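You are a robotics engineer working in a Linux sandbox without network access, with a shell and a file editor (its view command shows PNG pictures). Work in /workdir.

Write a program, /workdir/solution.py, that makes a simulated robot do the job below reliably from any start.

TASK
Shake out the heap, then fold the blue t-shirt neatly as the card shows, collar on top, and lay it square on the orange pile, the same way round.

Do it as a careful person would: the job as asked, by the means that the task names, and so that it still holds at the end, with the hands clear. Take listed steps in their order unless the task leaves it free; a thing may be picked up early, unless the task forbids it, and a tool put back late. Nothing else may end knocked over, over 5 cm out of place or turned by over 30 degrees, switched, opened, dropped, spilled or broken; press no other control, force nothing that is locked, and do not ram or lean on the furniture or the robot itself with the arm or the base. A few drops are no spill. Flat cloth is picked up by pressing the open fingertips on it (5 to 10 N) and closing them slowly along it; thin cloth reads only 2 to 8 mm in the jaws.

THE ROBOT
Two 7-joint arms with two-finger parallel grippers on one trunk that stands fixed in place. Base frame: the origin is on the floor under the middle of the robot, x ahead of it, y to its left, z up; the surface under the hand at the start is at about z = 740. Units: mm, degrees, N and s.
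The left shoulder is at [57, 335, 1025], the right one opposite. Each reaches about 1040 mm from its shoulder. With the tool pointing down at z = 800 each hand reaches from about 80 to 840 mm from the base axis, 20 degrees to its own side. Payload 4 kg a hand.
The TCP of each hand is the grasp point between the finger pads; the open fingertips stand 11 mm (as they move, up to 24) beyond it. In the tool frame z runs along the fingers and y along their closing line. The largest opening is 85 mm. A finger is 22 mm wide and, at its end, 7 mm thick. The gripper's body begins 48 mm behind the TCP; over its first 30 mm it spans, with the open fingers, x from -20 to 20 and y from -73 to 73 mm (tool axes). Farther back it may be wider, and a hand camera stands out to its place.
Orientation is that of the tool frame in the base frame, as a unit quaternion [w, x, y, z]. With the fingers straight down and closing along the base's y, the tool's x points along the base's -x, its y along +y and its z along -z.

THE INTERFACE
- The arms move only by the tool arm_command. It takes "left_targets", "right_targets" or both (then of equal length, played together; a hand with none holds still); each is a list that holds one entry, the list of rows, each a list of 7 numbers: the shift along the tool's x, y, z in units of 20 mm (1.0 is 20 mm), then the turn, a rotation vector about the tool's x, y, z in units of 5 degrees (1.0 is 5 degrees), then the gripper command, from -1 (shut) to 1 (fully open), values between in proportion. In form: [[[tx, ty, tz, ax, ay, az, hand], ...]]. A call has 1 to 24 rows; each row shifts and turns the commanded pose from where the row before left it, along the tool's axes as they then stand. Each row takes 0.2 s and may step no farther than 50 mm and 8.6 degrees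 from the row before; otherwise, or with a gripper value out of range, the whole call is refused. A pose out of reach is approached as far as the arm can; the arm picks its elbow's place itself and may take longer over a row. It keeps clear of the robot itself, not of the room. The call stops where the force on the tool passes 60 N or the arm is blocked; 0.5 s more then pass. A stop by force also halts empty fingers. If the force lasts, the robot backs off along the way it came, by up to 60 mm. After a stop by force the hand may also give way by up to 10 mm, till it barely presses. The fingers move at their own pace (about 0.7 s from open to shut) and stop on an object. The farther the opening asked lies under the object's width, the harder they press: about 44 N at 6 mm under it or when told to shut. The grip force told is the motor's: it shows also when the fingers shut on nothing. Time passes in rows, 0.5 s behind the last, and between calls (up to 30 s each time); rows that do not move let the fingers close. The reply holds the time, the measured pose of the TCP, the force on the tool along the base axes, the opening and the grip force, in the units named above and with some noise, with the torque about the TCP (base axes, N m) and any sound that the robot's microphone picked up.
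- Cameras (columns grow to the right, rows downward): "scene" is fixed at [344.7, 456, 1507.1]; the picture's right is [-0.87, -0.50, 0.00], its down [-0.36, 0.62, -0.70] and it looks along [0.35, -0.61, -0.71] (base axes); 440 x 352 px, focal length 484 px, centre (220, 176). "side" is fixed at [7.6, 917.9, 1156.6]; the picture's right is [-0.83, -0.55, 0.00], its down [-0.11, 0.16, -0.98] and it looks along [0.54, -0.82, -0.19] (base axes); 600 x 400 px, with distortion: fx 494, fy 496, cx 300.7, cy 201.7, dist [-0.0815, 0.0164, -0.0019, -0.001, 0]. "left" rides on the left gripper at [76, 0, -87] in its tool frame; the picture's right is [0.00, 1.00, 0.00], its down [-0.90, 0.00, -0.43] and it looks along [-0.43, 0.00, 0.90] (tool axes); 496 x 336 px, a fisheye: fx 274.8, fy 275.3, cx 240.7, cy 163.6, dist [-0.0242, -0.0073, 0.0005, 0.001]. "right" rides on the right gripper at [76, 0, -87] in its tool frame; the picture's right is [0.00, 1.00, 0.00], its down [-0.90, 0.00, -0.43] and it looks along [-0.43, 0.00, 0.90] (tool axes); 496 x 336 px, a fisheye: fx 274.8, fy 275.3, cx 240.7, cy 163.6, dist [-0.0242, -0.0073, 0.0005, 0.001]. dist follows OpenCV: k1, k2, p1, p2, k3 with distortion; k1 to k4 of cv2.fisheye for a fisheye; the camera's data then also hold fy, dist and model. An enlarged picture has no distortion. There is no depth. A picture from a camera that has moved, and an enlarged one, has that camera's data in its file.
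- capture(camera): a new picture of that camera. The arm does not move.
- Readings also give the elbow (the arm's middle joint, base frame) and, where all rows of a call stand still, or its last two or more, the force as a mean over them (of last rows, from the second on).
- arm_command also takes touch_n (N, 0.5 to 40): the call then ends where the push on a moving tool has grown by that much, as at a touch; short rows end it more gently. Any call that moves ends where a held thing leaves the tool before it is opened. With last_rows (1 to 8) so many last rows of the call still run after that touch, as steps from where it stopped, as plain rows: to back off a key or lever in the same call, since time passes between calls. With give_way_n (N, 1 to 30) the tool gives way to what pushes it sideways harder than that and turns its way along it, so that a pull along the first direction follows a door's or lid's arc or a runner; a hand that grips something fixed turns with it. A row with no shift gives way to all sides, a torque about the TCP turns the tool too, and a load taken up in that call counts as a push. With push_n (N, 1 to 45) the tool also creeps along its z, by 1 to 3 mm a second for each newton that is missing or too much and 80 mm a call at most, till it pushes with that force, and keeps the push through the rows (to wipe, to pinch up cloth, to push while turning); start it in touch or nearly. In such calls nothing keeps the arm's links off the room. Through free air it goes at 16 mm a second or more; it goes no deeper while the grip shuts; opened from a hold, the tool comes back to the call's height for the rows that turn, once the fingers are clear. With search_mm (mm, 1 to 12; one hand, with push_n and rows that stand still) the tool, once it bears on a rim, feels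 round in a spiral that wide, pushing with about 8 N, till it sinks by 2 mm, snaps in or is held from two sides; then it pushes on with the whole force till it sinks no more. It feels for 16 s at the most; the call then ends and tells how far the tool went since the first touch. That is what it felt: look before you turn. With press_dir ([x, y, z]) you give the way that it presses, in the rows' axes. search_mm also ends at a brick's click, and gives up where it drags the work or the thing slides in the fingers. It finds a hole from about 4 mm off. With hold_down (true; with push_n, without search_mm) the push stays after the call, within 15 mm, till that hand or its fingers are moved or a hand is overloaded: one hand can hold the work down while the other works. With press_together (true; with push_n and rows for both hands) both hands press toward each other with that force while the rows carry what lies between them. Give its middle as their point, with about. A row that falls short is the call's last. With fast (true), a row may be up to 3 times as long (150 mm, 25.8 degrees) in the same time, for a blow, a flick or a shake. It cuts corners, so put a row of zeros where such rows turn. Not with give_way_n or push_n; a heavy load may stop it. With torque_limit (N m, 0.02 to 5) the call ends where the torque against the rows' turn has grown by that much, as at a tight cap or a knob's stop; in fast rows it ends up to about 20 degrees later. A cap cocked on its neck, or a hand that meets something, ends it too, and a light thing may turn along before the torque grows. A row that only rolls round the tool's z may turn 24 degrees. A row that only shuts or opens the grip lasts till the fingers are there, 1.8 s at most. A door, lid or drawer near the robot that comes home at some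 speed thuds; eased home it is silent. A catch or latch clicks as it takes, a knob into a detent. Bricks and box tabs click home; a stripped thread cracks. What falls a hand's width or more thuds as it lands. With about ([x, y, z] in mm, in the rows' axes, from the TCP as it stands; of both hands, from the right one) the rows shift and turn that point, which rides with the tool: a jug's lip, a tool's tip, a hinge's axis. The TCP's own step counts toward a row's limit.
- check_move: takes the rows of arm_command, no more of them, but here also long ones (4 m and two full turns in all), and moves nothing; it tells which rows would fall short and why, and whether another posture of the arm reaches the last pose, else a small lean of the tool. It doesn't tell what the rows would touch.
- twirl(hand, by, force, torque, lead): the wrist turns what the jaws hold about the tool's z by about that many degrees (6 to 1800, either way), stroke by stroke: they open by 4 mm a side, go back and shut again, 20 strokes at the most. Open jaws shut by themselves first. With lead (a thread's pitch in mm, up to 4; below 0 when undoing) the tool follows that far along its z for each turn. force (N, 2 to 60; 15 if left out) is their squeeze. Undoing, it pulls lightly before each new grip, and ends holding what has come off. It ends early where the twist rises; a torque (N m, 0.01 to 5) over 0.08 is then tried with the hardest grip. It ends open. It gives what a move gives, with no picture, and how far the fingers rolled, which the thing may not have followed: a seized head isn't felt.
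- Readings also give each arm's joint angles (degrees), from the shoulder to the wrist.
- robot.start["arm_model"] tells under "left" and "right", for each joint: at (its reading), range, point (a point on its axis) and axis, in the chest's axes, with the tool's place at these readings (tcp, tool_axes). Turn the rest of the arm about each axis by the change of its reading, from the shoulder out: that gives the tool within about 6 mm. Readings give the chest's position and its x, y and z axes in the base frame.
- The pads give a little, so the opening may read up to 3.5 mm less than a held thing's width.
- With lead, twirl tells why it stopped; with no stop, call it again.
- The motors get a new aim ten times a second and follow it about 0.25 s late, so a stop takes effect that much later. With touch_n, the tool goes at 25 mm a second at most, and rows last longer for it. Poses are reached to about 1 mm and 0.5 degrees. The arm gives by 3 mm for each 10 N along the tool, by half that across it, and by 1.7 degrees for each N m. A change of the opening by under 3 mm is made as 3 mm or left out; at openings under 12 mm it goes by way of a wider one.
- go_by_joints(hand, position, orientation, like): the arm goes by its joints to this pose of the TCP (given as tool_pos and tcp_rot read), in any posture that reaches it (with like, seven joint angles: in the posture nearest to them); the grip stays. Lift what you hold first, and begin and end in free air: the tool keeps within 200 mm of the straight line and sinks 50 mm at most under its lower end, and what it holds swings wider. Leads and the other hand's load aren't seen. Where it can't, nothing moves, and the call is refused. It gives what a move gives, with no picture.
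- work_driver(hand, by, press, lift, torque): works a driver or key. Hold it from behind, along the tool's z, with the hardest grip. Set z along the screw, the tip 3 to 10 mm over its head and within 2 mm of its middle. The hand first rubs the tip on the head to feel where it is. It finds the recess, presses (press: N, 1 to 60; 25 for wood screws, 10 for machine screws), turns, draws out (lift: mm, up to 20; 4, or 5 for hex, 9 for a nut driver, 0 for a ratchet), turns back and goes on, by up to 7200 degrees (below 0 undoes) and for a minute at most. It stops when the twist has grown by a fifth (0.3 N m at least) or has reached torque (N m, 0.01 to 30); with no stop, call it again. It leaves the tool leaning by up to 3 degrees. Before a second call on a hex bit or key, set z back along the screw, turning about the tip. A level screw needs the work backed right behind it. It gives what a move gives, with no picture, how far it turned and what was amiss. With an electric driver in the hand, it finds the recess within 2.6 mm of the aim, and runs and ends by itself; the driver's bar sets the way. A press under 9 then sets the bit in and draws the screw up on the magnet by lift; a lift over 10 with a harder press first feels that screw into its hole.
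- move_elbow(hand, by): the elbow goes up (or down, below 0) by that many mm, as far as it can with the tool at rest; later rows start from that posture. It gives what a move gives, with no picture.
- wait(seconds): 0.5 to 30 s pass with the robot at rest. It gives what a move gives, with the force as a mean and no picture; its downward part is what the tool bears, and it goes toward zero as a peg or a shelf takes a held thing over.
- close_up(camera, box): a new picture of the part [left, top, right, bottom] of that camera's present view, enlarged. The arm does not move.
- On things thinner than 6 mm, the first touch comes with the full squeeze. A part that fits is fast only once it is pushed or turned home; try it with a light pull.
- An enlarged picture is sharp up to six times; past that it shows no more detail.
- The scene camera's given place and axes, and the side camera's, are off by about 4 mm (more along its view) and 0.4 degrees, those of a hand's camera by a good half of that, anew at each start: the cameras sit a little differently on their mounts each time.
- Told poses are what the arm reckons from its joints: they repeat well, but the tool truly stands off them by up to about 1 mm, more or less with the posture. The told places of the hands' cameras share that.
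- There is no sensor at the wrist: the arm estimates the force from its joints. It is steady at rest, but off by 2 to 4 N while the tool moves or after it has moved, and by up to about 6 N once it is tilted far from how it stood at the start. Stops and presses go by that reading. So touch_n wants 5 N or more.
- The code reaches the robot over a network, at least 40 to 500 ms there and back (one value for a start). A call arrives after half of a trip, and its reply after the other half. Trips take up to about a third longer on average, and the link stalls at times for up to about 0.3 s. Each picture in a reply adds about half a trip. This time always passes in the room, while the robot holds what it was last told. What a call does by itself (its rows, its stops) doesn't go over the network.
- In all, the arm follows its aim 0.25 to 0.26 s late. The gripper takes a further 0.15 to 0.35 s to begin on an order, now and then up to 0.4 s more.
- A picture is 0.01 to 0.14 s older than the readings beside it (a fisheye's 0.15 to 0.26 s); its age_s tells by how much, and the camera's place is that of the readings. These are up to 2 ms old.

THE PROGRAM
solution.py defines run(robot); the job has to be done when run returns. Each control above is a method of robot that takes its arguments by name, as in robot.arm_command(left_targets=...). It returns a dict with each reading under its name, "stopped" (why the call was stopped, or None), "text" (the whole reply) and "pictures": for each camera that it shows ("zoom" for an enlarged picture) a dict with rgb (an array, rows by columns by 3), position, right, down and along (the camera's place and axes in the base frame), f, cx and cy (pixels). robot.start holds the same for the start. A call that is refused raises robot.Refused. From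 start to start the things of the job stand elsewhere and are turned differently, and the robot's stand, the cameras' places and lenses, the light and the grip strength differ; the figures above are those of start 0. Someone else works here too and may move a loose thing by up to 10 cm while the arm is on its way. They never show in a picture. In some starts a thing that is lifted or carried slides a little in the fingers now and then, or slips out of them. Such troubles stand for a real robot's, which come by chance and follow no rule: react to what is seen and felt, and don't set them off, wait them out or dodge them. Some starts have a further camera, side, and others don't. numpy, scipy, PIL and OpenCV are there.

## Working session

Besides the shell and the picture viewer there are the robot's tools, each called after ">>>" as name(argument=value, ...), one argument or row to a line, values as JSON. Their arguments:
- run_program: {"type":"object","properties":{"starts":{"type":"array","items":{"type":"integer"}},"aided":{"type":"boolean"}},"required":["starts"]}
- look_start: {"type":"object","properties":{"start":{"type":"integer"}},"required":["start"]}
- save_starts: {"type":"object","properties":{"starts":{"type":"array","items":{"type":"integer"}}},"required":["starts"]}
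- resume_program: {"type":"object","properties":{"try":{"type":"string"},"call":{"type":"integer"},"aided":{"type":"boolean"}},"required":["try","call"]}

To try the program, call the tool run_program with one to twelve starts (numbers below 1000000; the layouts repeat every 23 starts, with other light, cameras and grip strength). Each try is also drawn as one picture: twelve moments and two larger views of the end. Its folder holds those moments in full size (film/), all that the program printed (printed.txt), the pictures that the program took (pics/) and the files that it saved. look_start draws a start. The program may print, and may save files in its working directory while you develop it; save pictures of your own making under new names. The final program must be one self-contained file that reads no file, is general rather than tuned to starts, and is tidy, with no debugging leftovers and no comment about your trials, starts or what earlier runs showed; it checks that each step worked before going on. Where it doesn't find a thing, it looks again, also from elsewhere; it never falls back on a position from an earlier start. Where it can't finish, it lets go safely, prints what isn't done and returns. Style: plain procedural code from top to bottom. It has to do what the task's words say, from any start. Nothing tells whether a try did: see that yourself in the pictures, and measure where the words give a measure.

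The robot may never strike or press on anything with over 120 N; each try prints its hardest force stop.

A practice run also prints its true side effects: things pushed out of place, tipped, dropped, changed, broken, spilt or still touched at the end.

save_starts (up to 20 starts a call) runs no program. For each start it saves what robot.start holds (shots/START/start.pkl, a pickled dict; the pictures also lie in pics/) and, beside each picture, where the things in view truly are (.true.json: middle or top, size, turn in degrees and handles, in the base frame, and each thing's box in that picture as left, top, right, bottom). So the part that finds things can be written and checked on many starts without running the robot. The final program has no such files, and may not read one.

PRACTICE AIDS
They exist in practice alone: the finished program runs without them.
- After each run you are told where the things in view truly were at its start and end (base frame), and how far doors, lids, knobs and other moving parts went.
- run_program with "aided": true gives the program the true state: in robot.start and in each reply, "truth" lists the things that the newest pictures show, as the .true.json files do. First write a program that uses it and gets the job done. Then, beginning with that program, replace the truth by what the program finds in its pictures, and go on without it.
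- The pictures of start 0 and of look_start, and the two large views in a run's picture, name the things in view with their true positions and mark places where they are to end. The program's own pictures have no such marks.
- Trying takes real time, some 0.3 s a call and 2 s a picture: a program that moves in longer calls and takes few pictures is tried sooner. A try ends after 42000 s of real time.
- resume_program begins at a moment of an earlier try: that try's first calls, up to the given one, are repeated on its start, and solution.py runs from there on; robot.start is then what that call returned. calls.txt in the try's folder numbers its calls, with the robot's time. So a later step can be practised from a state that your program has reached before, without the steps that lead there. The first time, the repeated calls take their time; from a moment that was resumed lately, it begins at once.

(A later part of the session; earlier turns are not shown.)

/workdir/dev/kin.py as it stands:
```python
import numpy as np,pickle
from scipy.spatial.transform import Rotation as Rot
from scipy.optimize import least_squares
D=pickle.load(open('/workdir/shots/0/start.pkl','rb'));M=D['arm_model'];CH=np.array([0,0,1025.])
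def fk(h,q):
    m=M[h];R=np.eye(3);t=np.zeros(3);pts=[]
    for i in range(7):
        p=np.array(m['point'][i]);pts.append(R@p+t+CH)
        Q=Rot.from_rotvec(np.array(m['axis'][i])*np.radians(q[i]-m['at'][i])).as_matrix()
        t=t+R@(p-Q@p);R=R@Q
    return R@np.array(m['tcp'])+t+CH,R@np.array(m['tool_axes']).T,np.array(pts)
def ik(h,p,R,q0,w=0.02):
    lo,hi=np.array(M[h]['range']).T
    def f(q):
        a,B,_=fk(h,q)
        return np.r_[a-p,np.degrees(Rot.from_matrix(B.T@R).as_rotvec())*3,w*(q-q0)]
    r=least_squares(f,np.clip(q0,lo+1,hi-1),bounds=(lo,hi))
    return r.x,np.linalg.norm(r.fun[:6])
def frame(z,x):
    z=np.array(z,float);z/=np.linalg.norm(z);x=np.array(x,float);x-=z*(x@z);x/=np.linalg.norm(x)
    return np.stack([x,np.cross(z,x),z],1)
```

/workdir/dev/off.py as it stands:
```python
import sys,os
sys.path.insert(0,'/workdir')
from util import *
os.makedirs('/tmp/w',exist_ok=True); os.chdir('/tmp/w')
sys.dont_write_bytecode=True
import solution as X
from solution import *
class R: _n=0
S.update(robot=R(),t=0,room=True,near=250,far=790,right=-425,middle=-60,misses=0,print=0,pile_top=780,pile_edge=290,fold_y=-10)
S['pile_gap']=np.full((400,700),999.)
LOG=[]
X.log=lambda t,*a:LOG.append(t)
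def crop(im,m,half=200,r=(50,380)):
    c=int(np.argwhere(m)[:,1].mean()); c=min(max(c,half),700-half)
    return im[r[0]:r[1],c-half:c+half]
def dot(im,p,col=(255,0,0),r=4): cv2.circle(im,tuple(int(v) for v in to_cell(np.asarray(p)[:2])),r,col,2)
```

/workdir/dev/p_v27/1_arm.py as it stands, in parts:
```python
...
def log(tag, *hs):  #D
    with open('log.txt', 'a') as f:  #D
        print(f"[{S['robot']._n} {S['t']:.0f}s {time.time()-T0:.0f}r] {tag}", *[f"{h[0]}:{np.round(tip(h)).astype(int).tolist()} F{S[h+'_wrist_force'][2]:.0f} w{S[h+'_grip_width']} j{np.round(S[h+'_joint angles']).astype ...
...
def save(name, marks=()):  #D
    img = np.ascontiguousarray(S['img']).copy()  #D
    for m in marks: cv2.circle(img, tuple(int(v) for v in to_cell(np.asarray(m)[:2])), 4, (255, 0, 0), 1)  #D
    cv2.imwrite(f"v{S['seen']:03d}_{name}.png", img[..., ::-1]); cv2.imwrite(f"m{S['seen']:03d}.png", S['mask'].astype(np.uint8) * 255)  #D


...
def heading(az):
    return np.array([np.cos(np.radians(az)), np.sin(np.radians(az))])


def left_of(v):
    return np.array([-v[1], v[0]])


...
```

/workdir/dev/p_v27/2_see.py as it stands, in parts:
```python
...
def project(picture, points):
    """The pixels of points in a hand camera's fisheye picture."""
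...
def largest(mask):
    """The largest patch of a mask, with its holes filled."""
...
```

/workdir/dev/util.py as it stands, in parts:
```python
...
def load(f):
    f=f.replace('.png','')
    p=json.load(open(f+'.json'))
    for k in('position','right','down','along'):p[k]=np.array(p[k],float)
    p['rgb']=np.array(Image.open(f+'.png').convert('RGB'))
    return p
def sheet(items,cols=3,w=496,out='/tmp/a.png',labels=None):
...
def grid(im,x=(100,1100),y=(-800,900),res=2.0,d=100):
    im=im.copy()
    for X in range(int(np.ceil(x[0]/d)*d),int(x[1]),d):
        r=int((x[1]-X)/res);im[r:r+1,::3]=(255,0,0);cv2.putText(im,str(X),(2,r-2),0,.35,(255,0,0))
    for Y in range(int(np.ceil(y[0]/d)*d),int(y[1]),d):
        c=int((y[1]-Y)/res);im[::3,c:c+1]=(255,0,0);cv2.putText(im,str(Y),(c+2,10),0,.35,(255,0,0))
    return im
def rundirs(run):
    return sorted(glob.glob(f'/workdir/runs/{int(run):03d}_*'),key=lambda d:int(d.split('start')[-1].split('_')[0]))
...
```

>>> run_program(
  starts=[20,21,22,84,85,87,88,92,93,94,96,178],
)

```text
start 20: the program ran to its end; ended at 25 s after 19 calls; force stops 0; side effects: none; picture: runs/027_start20/film.png
truly, at the start (base frame, mm): blue t-shirt middle [547.0, -390.0, 768.0], its own corners (two of the hem, then the upper outer ends) [[494.0, -351.0, 742.0], [491.0, -443.0, 742.0], [510.0, -479.0, 741.0], [534.0, -297.0, 741.0]], the middle of its top edge [634.0, -443.0, 742.0], 20% lying open; folded orange t-shirt middle [436.0, 42.0, 771.0], turned -93.0 degrees; folded orange t-shirt middle [446.0, 42.0, 750.0], turned -95.0 degrees
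truly, at the end (base frame, mm): blue t-shirt middle [547.0, -390.0, 768.0], its own corners (two of the hem, then the upper outer ends) [[494.0, -351.0, 742.0], [491.0, -443.0, 742.0], [510.0, -479.0, 741.0], [534.0, -297.0, 741.0]], the middle of its top edge [634.0, -443.0, 742.0], 20% lying open
Not done: the table and the pile were not found, so the shirt was left as it lay.

start 21: the program ran to its end; ended at 452 s after 129 calls; force stops 0; side effects: none; picture: runs/027_start21/film.png
truly, at the start (base frame, mm): blue t-shirt middle [558.0, 55.0, 768.0], its own corners (two of the hem, then the upper outer ends) [[499.0, 83.0, 742.0], [513.0, -8.0, 742.0], [538.0, -40.0, 741.0], [528.0, 143.0, 741.0]], the middle of its top edge [653.0, 19.0, 742.0], 20% lying open; folded orange t-shirt middle [409.0, 391.0, 771.0], turned -83.0 degrees; folded orange t-shirt middle [421.0, 401.0, 750.0], turned -86.0 degrees
truly, at the end (base frame, mm): blue t-shirt middle [403.0, 390.0, 795.0], its own corners (two of the hem, then the upper outer ends) [[471.0, 446.0, 791.0], [482.0, 348.0, 794.0], [463.0, 432.0, 789.0], [446.0, 329.0, 808.0]], the middle of its top edge [522.0, 412.0, 782.0], 28% lying open; folded orange t-shirt middle [409.0, 391.0, 771.0], turned -83.0 degrees; folded orange t-shirt middle [421.0, 401.0, 750.0], turned -86.0 degrees
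The shirt is folded and lies on the pile.

start 22: the program ran to its end; ended at 318 s after 103 calls; force stops 0; side effects: none; picture: runs/027_start22/film.png
truly, at the start (base frame, mm): blue t-shirt middle [577.0, -107.0, 768.0], its own corners (two of the hem, then the upper outer ends) [[512.0, -108.0, 742.0], [564.0, -183.0, 742.0], [601.0, -201.0, 741.0], [512.0, -40.0, 741.0]], the middle of its top edge [679.0, -98.0, 742.0], 20% lying open; folded orange t-shirt middle [402.0, 240.0, 771.0], turned -84.0 degrees; folding card middle [835.0, 25.0, 873.0], turned -94.0 degrees; folded orange t-shirt middle [414.0, 248.0, 750.0], turned -87.0 degrees
truly, at the end (base frame, mm): blue t-shirt middle [387.0, 233.0, 794.0], its own corners (two of the hem, then the upper outer ends) [[464.0, 285.0, 787.0], [479.0, 211.0, 786.0], [447.0, 255.0, 786.0], [413.0, 184.0, 797.0]], the middle of its top edge [499.0, 231.0, 783.0], 27% lying open; folded orange t-shirt middle [402.0, 240.0, 771.0], turned -84.0 degrees; folded orange t-shirt middle [414.0, 248.0, 750.0], turned -87.0 degrees
The shirt is folded and lies on the pile.

start 84: the program ran to its end; ended at 312 s after 92 calls; force stops 0; side effects: none; picture: runs/027_start84/film.png
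truly, at the start (base frame, mm): blue t-shirt middle [632.0, -79.0, 768.0], its own corners (two of the hem, then the upper outer ends) [[576.0, -44.0, 742.0], [579.0, -136.0, 742.0], [601.0, -171.0, 741.0], [612.0, 12.0, 741.0]], the middle of its top edge [722.0, -126.0, 742.0], 20% lying open; folded orange t-shirt middle [408.0, 394.0, 771.0], turned -90.0 degrees; folded orange t-shirt middle [418.0, 397.0, 750.0], turned -93.0 degrees
truly, at the end (base frame, mm): blue t-shirt middle [386.0, 402.0, 796.0], its own corners (two of the hem, then the upper outer ends) [[461.0, 427.0, 787.0], [463.0, 361.0, 786.0], [423.0, 447.0, 801.0], [417.0, 347.0, 814.0]], the middle of its top edge [503.0, 410.0, 788.0], 27% lying open; folded orange t-shirt middle [408.0, 394.0, 771.0], turned -90.0 degrees; folded orange t-shirt middle [418.0, 397.0, 750.0], turned -93.0 degrees
The shirt is folded and lies on the pile.

start 85: the program ran to its end; ended at 1513 s after 447 calls; force stops 0; side effects: none; picture: runs/027_start85/film.png
truly, at the start (base frame, mm): blue t-shirt middle [602.0, -101.0, 768.0], its own corners (two of the hem, then the upper outer ends) [[536.0, -95.0, 742.0], [581.0, -175.0, 742.0], [616.0, -196.0, 741.0], [543.0, -28.0, 741.0]], the middle of its top edge [703.0, -102.0, 742.0], 20% lying open; folded orange t-shirt middle [417.0, 342.0, 771.0], turned -88.0 degrees; folded orange t-shirt middle [428.0, 348.0, 750.0], turned -90.0 degrees
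truly, at the end (base frame, mm): blue t-shirt middle [405.0, 347.0, 795.0], its own corners (two of the hem, then the upper outer ends) [[476.0, 380.0, 783.0], [488.0, 315.0, 783.0], [435.0, 395.0, 806.0], [458.0, 332.0, 800.0]], the middle of its top edge [521.0, 360.0, 783.0], 27% lying open; folded orange t-shirt middle [417.0, 342.0, 771.0], turned -88.0 degrees; folded orange t-shirt middle [428.0, 348.0, 750.0], turned -90.0 degrees
The shirt is folded and lies on the pile.

start 87: the program ran to its end; ended at 287 s after 92 calls; force stops 0; side effects: none; picture: runs/027_start87/film.png
truly, at the start (base frame, mm): blue t-shirt middle [555.0, -72.0, 768.0], its own corners (two of the hem, then the upper outer ends) [[504.0, -30.0, 742.0], [495.0, -122.0, 742.0], [512.0, -159.0, 741.0], [548.0, 21.0, 741.0]], the middle of its top edge [638.0, -131.0, 742.0], 20% lying open; folded orange t-shirt middle [381.0, 392.0, 771.0], turned -73.0 degrees; folded orange t-shirt middle [390.0, 404.0, 750.0], turned -76.0 degrees
truly, at the end (base frame, mm): blue t-shirt middle [372.0, 388.0, 794.0], its own corners (two of the hem, then the upper outer ends) [[427.0, 432.0, 787.0], [446.0, 381.0, 787.0], [400.0, 432.0, 801.0], [434.0, 350.0, 803.0]], the middle of its top edge [491.0, 427.0, 781.0], 28% lying open; folded orange t-shirt middle [381.0, 392.0, 771.0], turned -73.0 degrees; folded orange t-shirt middle [390.0, 404.0, 750.0], turned -76.0 degrees
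The shirt is folded and lies on the pile.

start 88: the program ran to its end; ended at 437 s after 127 calls; force stops 0; side effects: none; picture: runs/027_start88/film.png
truly, at the start (base frame, mm): blue t-shirt middle [599.0, -127.0, 768.0], its own corners (two of the hem, then the upper outer ends) [[544.0, -91.0, 742.0], [545.0, -183.0, 742.0], [566.0, -218.0, 741.0], [582.0, -35.0, 741.0]], the middle of its top edge [688.0, -177.0, 742.0], 21% lying open; folded orange t-shirt middle [400.0, 344.0, 771.0], turned -89.0 degrees; folded orange t-shirt middle [410.0, 348.0, 750.0], turned -91.0 degrees; folding card middle [850.0, -45.0, 873.0], turned -95.0 degrees
truly, at the end (base frame, mm): blue t-shirt middle [385.0, 343.0, 793.0], its own corners (two of the hem, then the upper outer ends) [[460.0, 382.0, 786.0], [460.0, 315.0, 788.0], [434.0, 394.0, 800.0], [426.0, 302.0, 796.0]], the middle of its top edge [509.0, 346.0, 783.0], 30% lying open; folded orange t-shirt middle [400.0, 344.0, 771.0], turned -89.0 degrees; folded orange t-shirt middle [410.0, 348.0, 750.0], turned -91.0 degrees
The shirt is folded and lies on the pile.

start 92: the program ran to its end; ended at 336 s after 98 calls; force stops 0; side effects: none; picture: runs/027_start92/film.png
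truly, at the start (base frame, mm): blue t-shirt middle [573.0, 13.0, 768.0], its own corners (two of the hem, then the upper outer ends) [[522.0, 55.0, 742.0], [513.0, -37.0, 742.0], [530.0, -74.0, 741.0], [566.0, 106.0, 741.0]], the middle of its top edge [656.0, -46.0, 742.0], 20% lying open; folded orange t-shirt middle [435.0, 391.0, 771.0], turned -94.0 degrees; folded orange t-shirt middle [445.0, 391.0, 750.0], turned -96.0 degrees
truly, at the end (base frame, mm): blue t-shirt middle [425.0, 394.0, 794.0], its own corners (two of the hem, then the upper outer ends) [[524.0, 441.0, 786.0], [504.0, 336.0, 786.0], [463.0, 428.0, 793.0], [450.0, 356.0, 804.0]], the middle of its top edge [540.0, 401.0, 783.0], 29% lying open; folded orange t-shirt middle [435.0, 391.0, 771.0], turned -94.0 degrees; folded orange t-shirt middle [445.0, 391.0, 750.0], turned -96.0 degrees
The shirt is folded and lies on the pile.

start 93: the program ran to its end; ended at 295 s after 92 calls; force stops 0; side effects: none; picture: runs/027_start93/film.png
truly, at the start (base frame, mm): blue t-shirt middle [637.0, -36.0, 768.0], its own corners (two of the hem, then the upper outer ends) [[574.0, -19.0, 742.0], [604.0, -106.0, 742.0], [635.0, -133.0, 741.0], [591.0, 45.0, 741.0]], the middle of its top edge [737.0, -55.0, 742.0], 21% lying open; folded orange t-shirt middle [450.0, 394.0, 771.0], turned -89.0 degrees; folded orange t-shirt middle [460.0, 398.0, 750.0], turned -91.0 degrees
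truly, at the end (base frame, mm): blue t-shirt middle [443.0, 391.0, 795.0], its own corners (two of the hem, then the upper outer ends) [[508.0, 413.0, 787.0], [505.0, 338.0, 787.0], [481.0, 438.0, 797.0], [491.0, 335.0, 806.0]], the middle of its top edge [569.0, 392.0, 783.0], 28% lying open; folded orange t-shirt middle [450.0, 394.0, 771.0], turned -89.0 degrees; folded orange t-shirt middle [460.0, 398.0, 750.0], turned -91.0 degrees
The shirt is folded and lies on the pile.

start 94: the program ran to its end; ended at 867 s after 260 calls; force stops 0; side effects: none; picture: runs/027_start94/film.png
truly, at the start (base frame, mm): blue t-shirt middle [607.0, -13.0, 768.0], its own corners (two of the hem, then the upper outer ends) [[548.0, 16.0, 742.0], [561.0, -75.0, 742.0], [585.0, -107.0, 741.0], [579.0, 76.0, 741.0]], the middle of its top edge [701.0, -51.0, 742.0], 21% lying open; folded orange t-shirt middle [399.0, 344.0, 771.0], turned -89.0 degrees; folded orange t-shirt middle [409.0, 348.0, 750.0], turned -91.0 degrees; folding card middle [829.0, 101.0, 873.0], turned -85.0 degrees
truly, at the end (base frame, mm): blue t-shirt middle [385.0, 340.0, 794.0], its own corners (two of the hem, then the upper outer ends) [[460.0, 393.0, 786.0], [463.0, 322.0, 788.0], [417.0, 395.0, 798.0], [435.0, 280.0, 799.0]], the middle of its top edge [506.0, 327.0, 783.0], 28% lying open; folded orange t-shirt middle [399.0, 344.0, 771.0], turned -89.0 degrees; folded orange t-shirt middle [409.0, 348.0, 750.0], turned -91.0 degrees
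The shirt is folded and lies on the pile.

start 96: the program ran to its end; ended at 751 s after 219 calls; force stops 0; side effects: none; picture: runs/027_start96/film.png
truly, at the start (base frame, mm): blue t-shirt middle [633.0, -66.0, 768.0], its own corners (two of the hem, then the upper outer ends) [[573.0, -39.0, 742.0], [589.0, -130.0, 742.0], [616.0, -161.0, 741.0], [600.0, 22.0, 741.0]], the middle of its top edge [729.0, -99.0, 742.0], 20% lying open; folded orange t-shirt middle [453.0, 392.0, 771.0], turned -83.0 degrees; folded orange t-shirt middle [465.0, 401.0, 750.0], turned -86.0 degrees
truly, at the end (base frame, mm): blue t-shirt middle [445.0, 387.0, 794.0], its own corners (two of the hem, then the upper outer ends) [[509.0, 433.0, 788.0], [531.0, 362.0, 786.0], [484.0, 443.0, 800.0], [499.0, 345.0, 798.0]], the middle of its top edge [564.0, 397.0, 783.0], 29% lying open; folded orange t-shirt middle [453.0, 392.0, 771.0], turned -84.0 degrees; folded orange t-shirt middle [465.0, 401.0, 750.0], turned -86.0 degrees
The shirt is folded and lies on the pile.

start 178: the program ran to its end; ended at 441 s after 133 calls; force stops 0; side effects: none; picture: runs/027_start178/film.png
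truly, at the start (base frame, mm): blue t-shirt middle [586.0, -188.0, 768.0], its own corners (two of the hem, then the upper outer ends) [[527.0, -160.0, 742.0], [541.0, -251.0, 742.0], [566.0, -283.0, 741.0], [556.0, -100.0, 741.0]], the middle of its top edge [681.0, -224.0, 742.0], 20% lying open; folded orange t-shirt middle [482.0, 194.0, 771.0], turned -94.0 degrees; folded orange t-shirt middle [492.0, 194.0, 750.0], turned -96.0 degrees
truly, at the end (base frame, mm): blue t-shirt middle [474.0, 191.0, 794.0], its own corners (two of the hem, then the upper outer ends) [[574.0, 244.0, 786.0], [564.0, 153.0, 787.0], [491.0, 230.0, 789.0], [517.0, 142.0, 804.0]], the middle of its top edge [584.0, 165.0, 783.0], 27% lying open; folded orange t-shirt middle [482.0, 194.0, 771.0], turned -94.0 degrees; folded orange t-shirt middle [492.0, 194.0, 750.0], turned -96.0 degrees
The shirt is folded and lies on the pile.
```

```bash
cd /workdir/dev; cat > judge.py <<'E'
import sys; sys.path.insert(0,'/workdir/dev')
from off import *
def judge(run,piles,cols=6,w=255):
    """piles: start -> true (x, y, turn) of the top orange shirt. Draws its true outline (189 x 229) on the last picture."""
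    L=[];N=[]
    for d in rundirs(run):
        s=int(d.split('start')[-1])
        if s not in piles: continue
        x,y,turn=piles[s]; az=turn+90; mid=np.array([x,y],float)
        best=None
        for f in sorted(glob.glob(d+'/pics/*_left.png')+glob.glob(d+'/pics/*_right.png'),key=lambda f:int(os.path.basename(f).split('_')[0]))[-1:]: pic=load(f)
        u,v=np.meshgrid(np.arange(150,-150,-1.),np.arange(160,-160,-1.))
        P=mid+v[...,None]*heading(az)+u[...,None]*left_of(heading(az))
        px=project(pic,np.dstack([P,np.full(u.shape,797.)])).astype(np.float32)
        o=cv2.remap(pic['rgb'],px[...,0],px[...,1],cv2.INTER_CUBIC)
        g=np.log(cv2.GaussianBlur(o.astype(np.float32),(0,0),1.2)+6); b=g[...,2]-g[...,0]
        tb=np.median(np.r_[b[:15].ravel(),b[:,-15:].ravel()]); m=(b-tb>0.25)&(o[...,2]>25)
        m=largest(cv2.morphologyEx(cv2.morphologyEx(m.astype(np.uint8),cv2.MORPH_OPEN,np.ones((3,3))),cv2.MORPH_CLOSE,np.ones((27,27))))
        r,c=np.nonzero(m); top,bot,lf,rt=160-r.min(),r.max()-160,150-c.min(),c.max()-150
        med=[np.median([160-r[c==k].min() for k in range(80,220,4)]),np.median([r[c==k].max()-160 for k in range(80,220,4)]),np.median([150-c[r==k].min() for k in range(80,250,4)]),np.median([c[r==k].max()-150 for k in range(80,250,4)])]
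        ye=(b-tb<-0.45)&(g[...,1]-g[...,0]>-0.25)&m&(o[...,0]>90); ey=150-np.nonzero(ye)[1].mean()-(lf-rt)/2
        print(s,f'size {lf+rt} x {top+bot} (189 x 229)  edges collar/fold/left/right {top-114.5:+.0f} {bot-114.5:+.0f} {lf-94.5:+.0f} {rt-94.5:+.0f}  beyond median edge {top-med[0]:.0f} {bot-med[1]:.0f} {lf-med[2]:.0f} {rt-med[3]:.0f}  emblem off {ey:+.0f}')
        cv2.rectangle(o,(150-94,160-114),(150+94,160+114),(255,0,0),1); L.append(o);N.append(s)
    sheet(L,cols=cols,w=w,labels=N)
E
rm -f /tmp/a.png; python3 -c "
from judge import *
judge(27,{21:(409,391,-83),22:(402,240,-84),84:(408,394,-90),85:(417,342,-88),87:(381,392,-73),88:(400,344,-89),92:(435,391,-94),93:(450,394,-89),94:(399,344,-89),96:(453,392,-84),178:(482,194,-94)})"; ls ../runs/027_start20/pics
```

```text
21 size 193 x 234 (189 x 229)  edges collar/fold/left/right +8 -4 +6 -2  beyond median edge 2 2 6 4  emblem off +3
22 size 194 x 237 (189 x 229)  edges collar/fold/left/right -2 +10 -2 +8  beyond median edge 14 2 4 7  emblem off -2
84 size 178 x 242 (189 x 229)  edges collar/fold/left/right -2 +16 +6 -16  beyond median edge 13 4 1 4  emblem off +9
85 size 185 x 240 (189 x 229)  edges collar/fold/left/right +10 +2 +6 -10  beyond median edge 12 2 7 1  emblem off -5
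87 size 184 x 241 (189 x 229)  edges collar/fold/left/right +6 +6 -0 -4  beyond median edge 2 3 1 5  emblem off +0
88 size 193 x 241 (189 x 229)  edges collar/fold/left/right +4 +8 +4 +0  beyond median edge 6 1 3 1  emblem off -9
92 size 198 x 234 (189 x 229)  edges collar/fold/left/right +8 -2 +12 -4  beyond median edge 11 1 2 1  emblem off +7
93 size 187 x 237 (189 x 229)  edges collar/fold/left/right +12 -4 -6 +4  beyond median edge 6 1 3 3  emblem off +4
94 size 191 x 238 (189 x 229)  edges collar/fold/left/right +6 +4 +2 +0  beyond median edge 10 2 4 6  emblem off -6
96 size 194 x 234 (189 x 229)  edges collar/fold/left/right +4 +0 -6 +10  beyond median edge 6 2 3 4  emblem off -5
178 size 186 x 227 (189 x 229)  edges collar/fold/left/right +0 -2 -6 +4  beyond median edge 11 2 5 2  emblem off -13
000_left.json
000_left.png
000_right.json
000_right.png
000_scene.json
000_scene.png
000_side.json
000_side.png
005_left.json
005_left.png
006_right.json
006_right.png
008_left.json
008_left.png
009_right.json
009_right.png
011_left.json
011_left.png
012_right.json
012_right.png
015_left.json
015_left.png
016_right.json
016_right.png
018_left.json
018_left.png
019_right.json
019_right.png
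021_left.json
021_left.png
022_right.json
022_right.png
```

View /tmp/a.png

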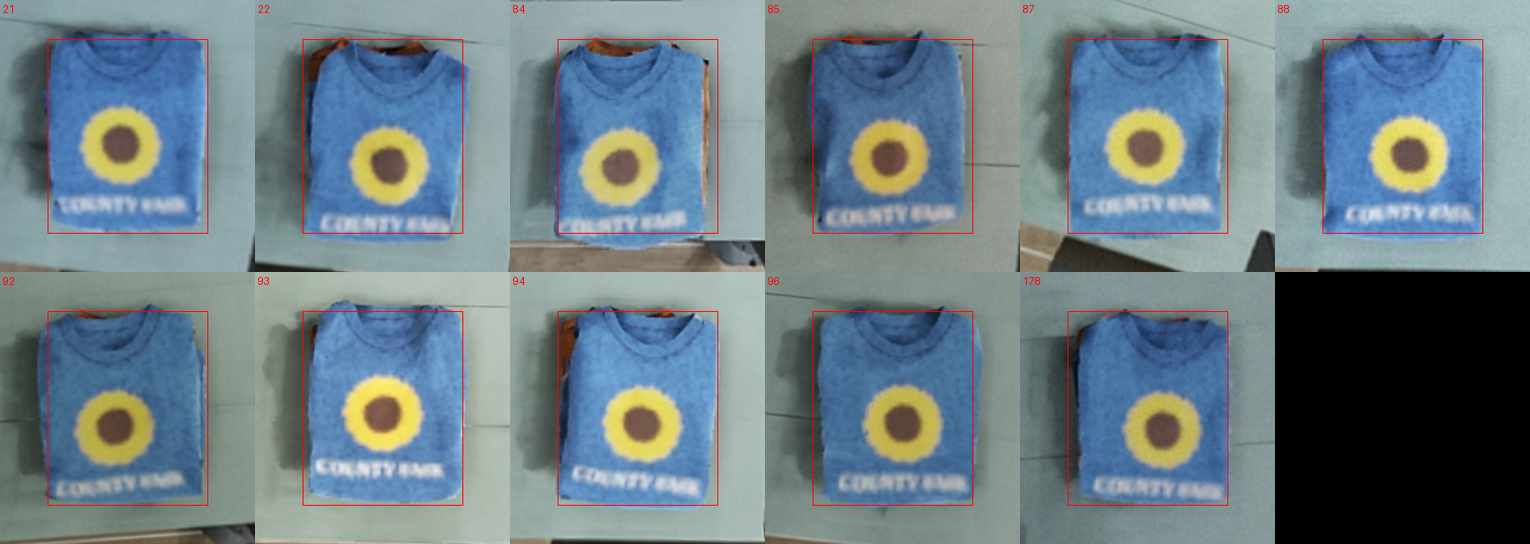

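View /workdir/runs/027_start20/film.png

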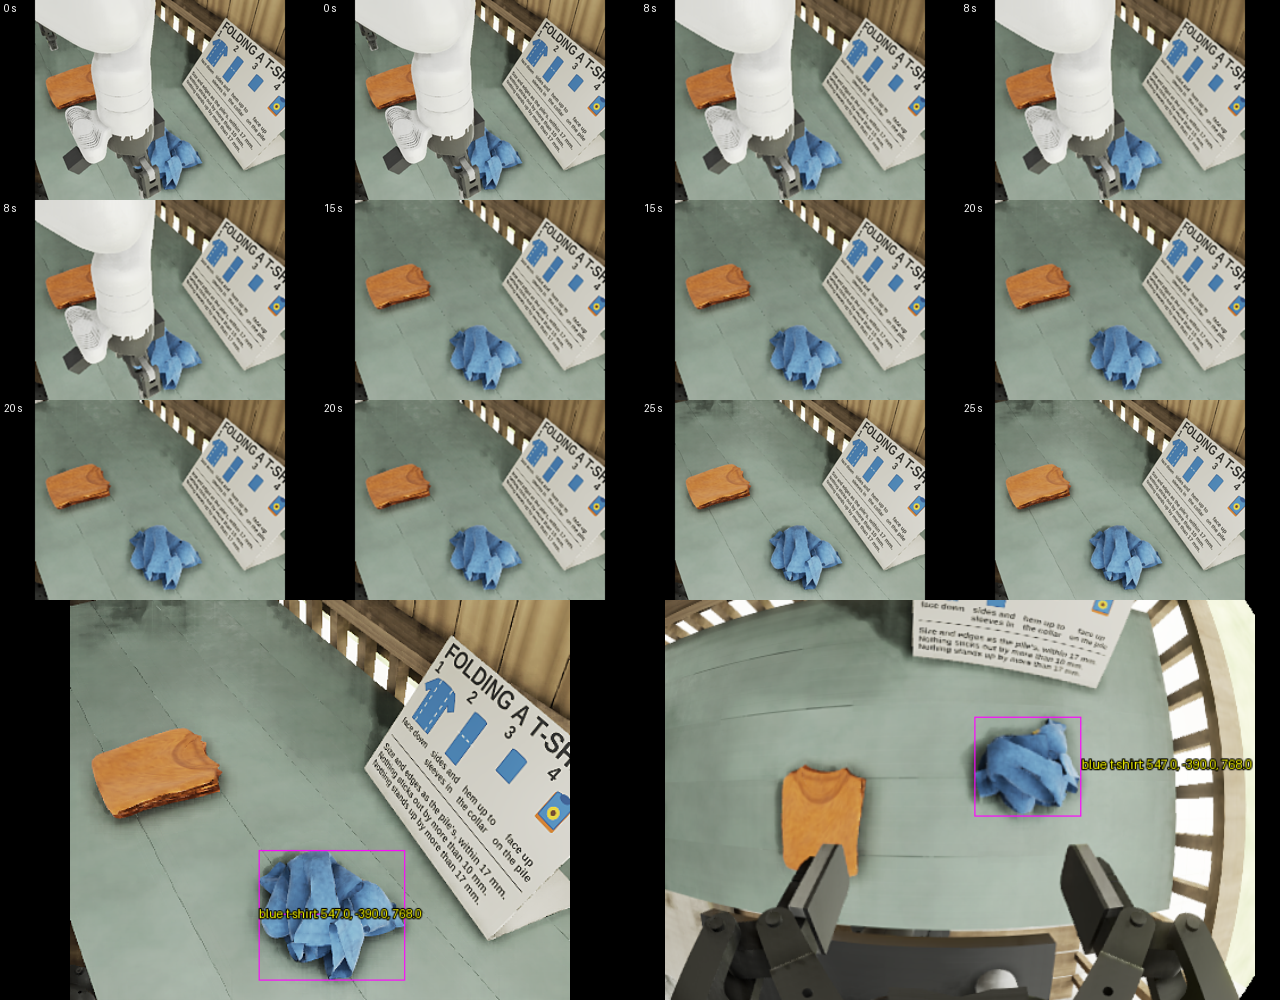

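```bash
cd /workdir/dev; rm -f /tmp/a.png; mkdir -p /workdir/dev/keep; cp -r ../runs/027_start20/pics keep/p20; python3 - <<'E'
from off import *
import kin
print(kin.M['left']['range'], kin.M['right']['range'])
d='/workdir/runs/027_start20/pics/'
def tv(f,z=740):
    p=load(d+f); x,y=np.meshgrid(np.arange(1100,100,-2.),np.arange(900,-1000,-2.),indexing='ij')
    px=project(p,np.stack([x,y,np.full_like(x,z)],-1)).astype(np.float32)
    return grid(cv2.remap(p['rgb'],px[...,0],px[...,1],cv2.INTER_LINEAR),x=(100,1100),y=(-1000,900))
a=np.concatenate([tv('008_left')[:,:450],tv('009_right')[:,450:]],1)
cards=[]
for s in (20,21,88):
    f=sorted(glob.glob(f'/workdir/runs/027_start{s}/pics/*_right.png'))[2]
    cards.append(np.array(Image.open(f).convert('RGB'))[0:170,130:470])
c=cv2.resize(np.concatenate(cards,1),None,fx=1.45,fy=1.45,interpolation=cv2.INTER_CUBIC)
o=np.zeros((500+c.shape[0],c.shape[1],3),np.uint8); o[:500,:950]=a; o[500:]=c
Image.fromarray(o).save('/tmp/a.png')
E
grep -h survey ../runs/02[456]*/log.txt | awk '{print $6,$8,$10}' | sort -u | tr '\n' ';'
```

```text
[[-175.0, 175.0], [-126.0, 126.0], [-175.0, 175.0], [2.0, 145.0], [-175.0, 175.0], [-117.0, 117.0], [-175.0, 175.0]] [[-175.0, 175.0], [-126.0, 126.0], [-175.0, 175.0], [2.0, 145.0], [-175.0, 175.0], [-117.0, 117.0], [-175.0, 175.0]]
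204.0 -472.0 728.0;208.0 -424.0 730.0;208.0 -466.0 754.0;208.0 -472.0 748.0;208.0 -516.0 738.0;208.0 -522.0 732.0;254.0 -422.0 798.0;254.0 -424.0 814.0;254.0 -426.0 804.0;254.0 -428.0 776.0;254.0 -612.0 786.0;256.0 -420.0 818.0;256.0 -422.0 800.0;256.0 -424.0 806.0;256.0 -424.0 822.0;256.0 -424.0 828.0;256.0 -426.0 784.0;256.0 -476.0 776.0;256.0 -522.0 790.0;256.0 -526.0 798.0;256.0 -614.0 780.0;258.0 -422.0 786.0;258.0 -424.0 784.0;258.0 -426.0 810.0;258.0 -470.0 782.0;258.0 -472.0 774.0;258.0 -474.0 780.0;258.0 -518.0 770.0;258.0 -520.0 790.0;258.0 -522.0 770.0;258.0 -528.0 798.0;258.0 -620.0 784.0;258.0 -626.0 782.0;260.0 -602.0 786.0;306.0 -524.0 824.0;306.0 -528.0 822.0;
```

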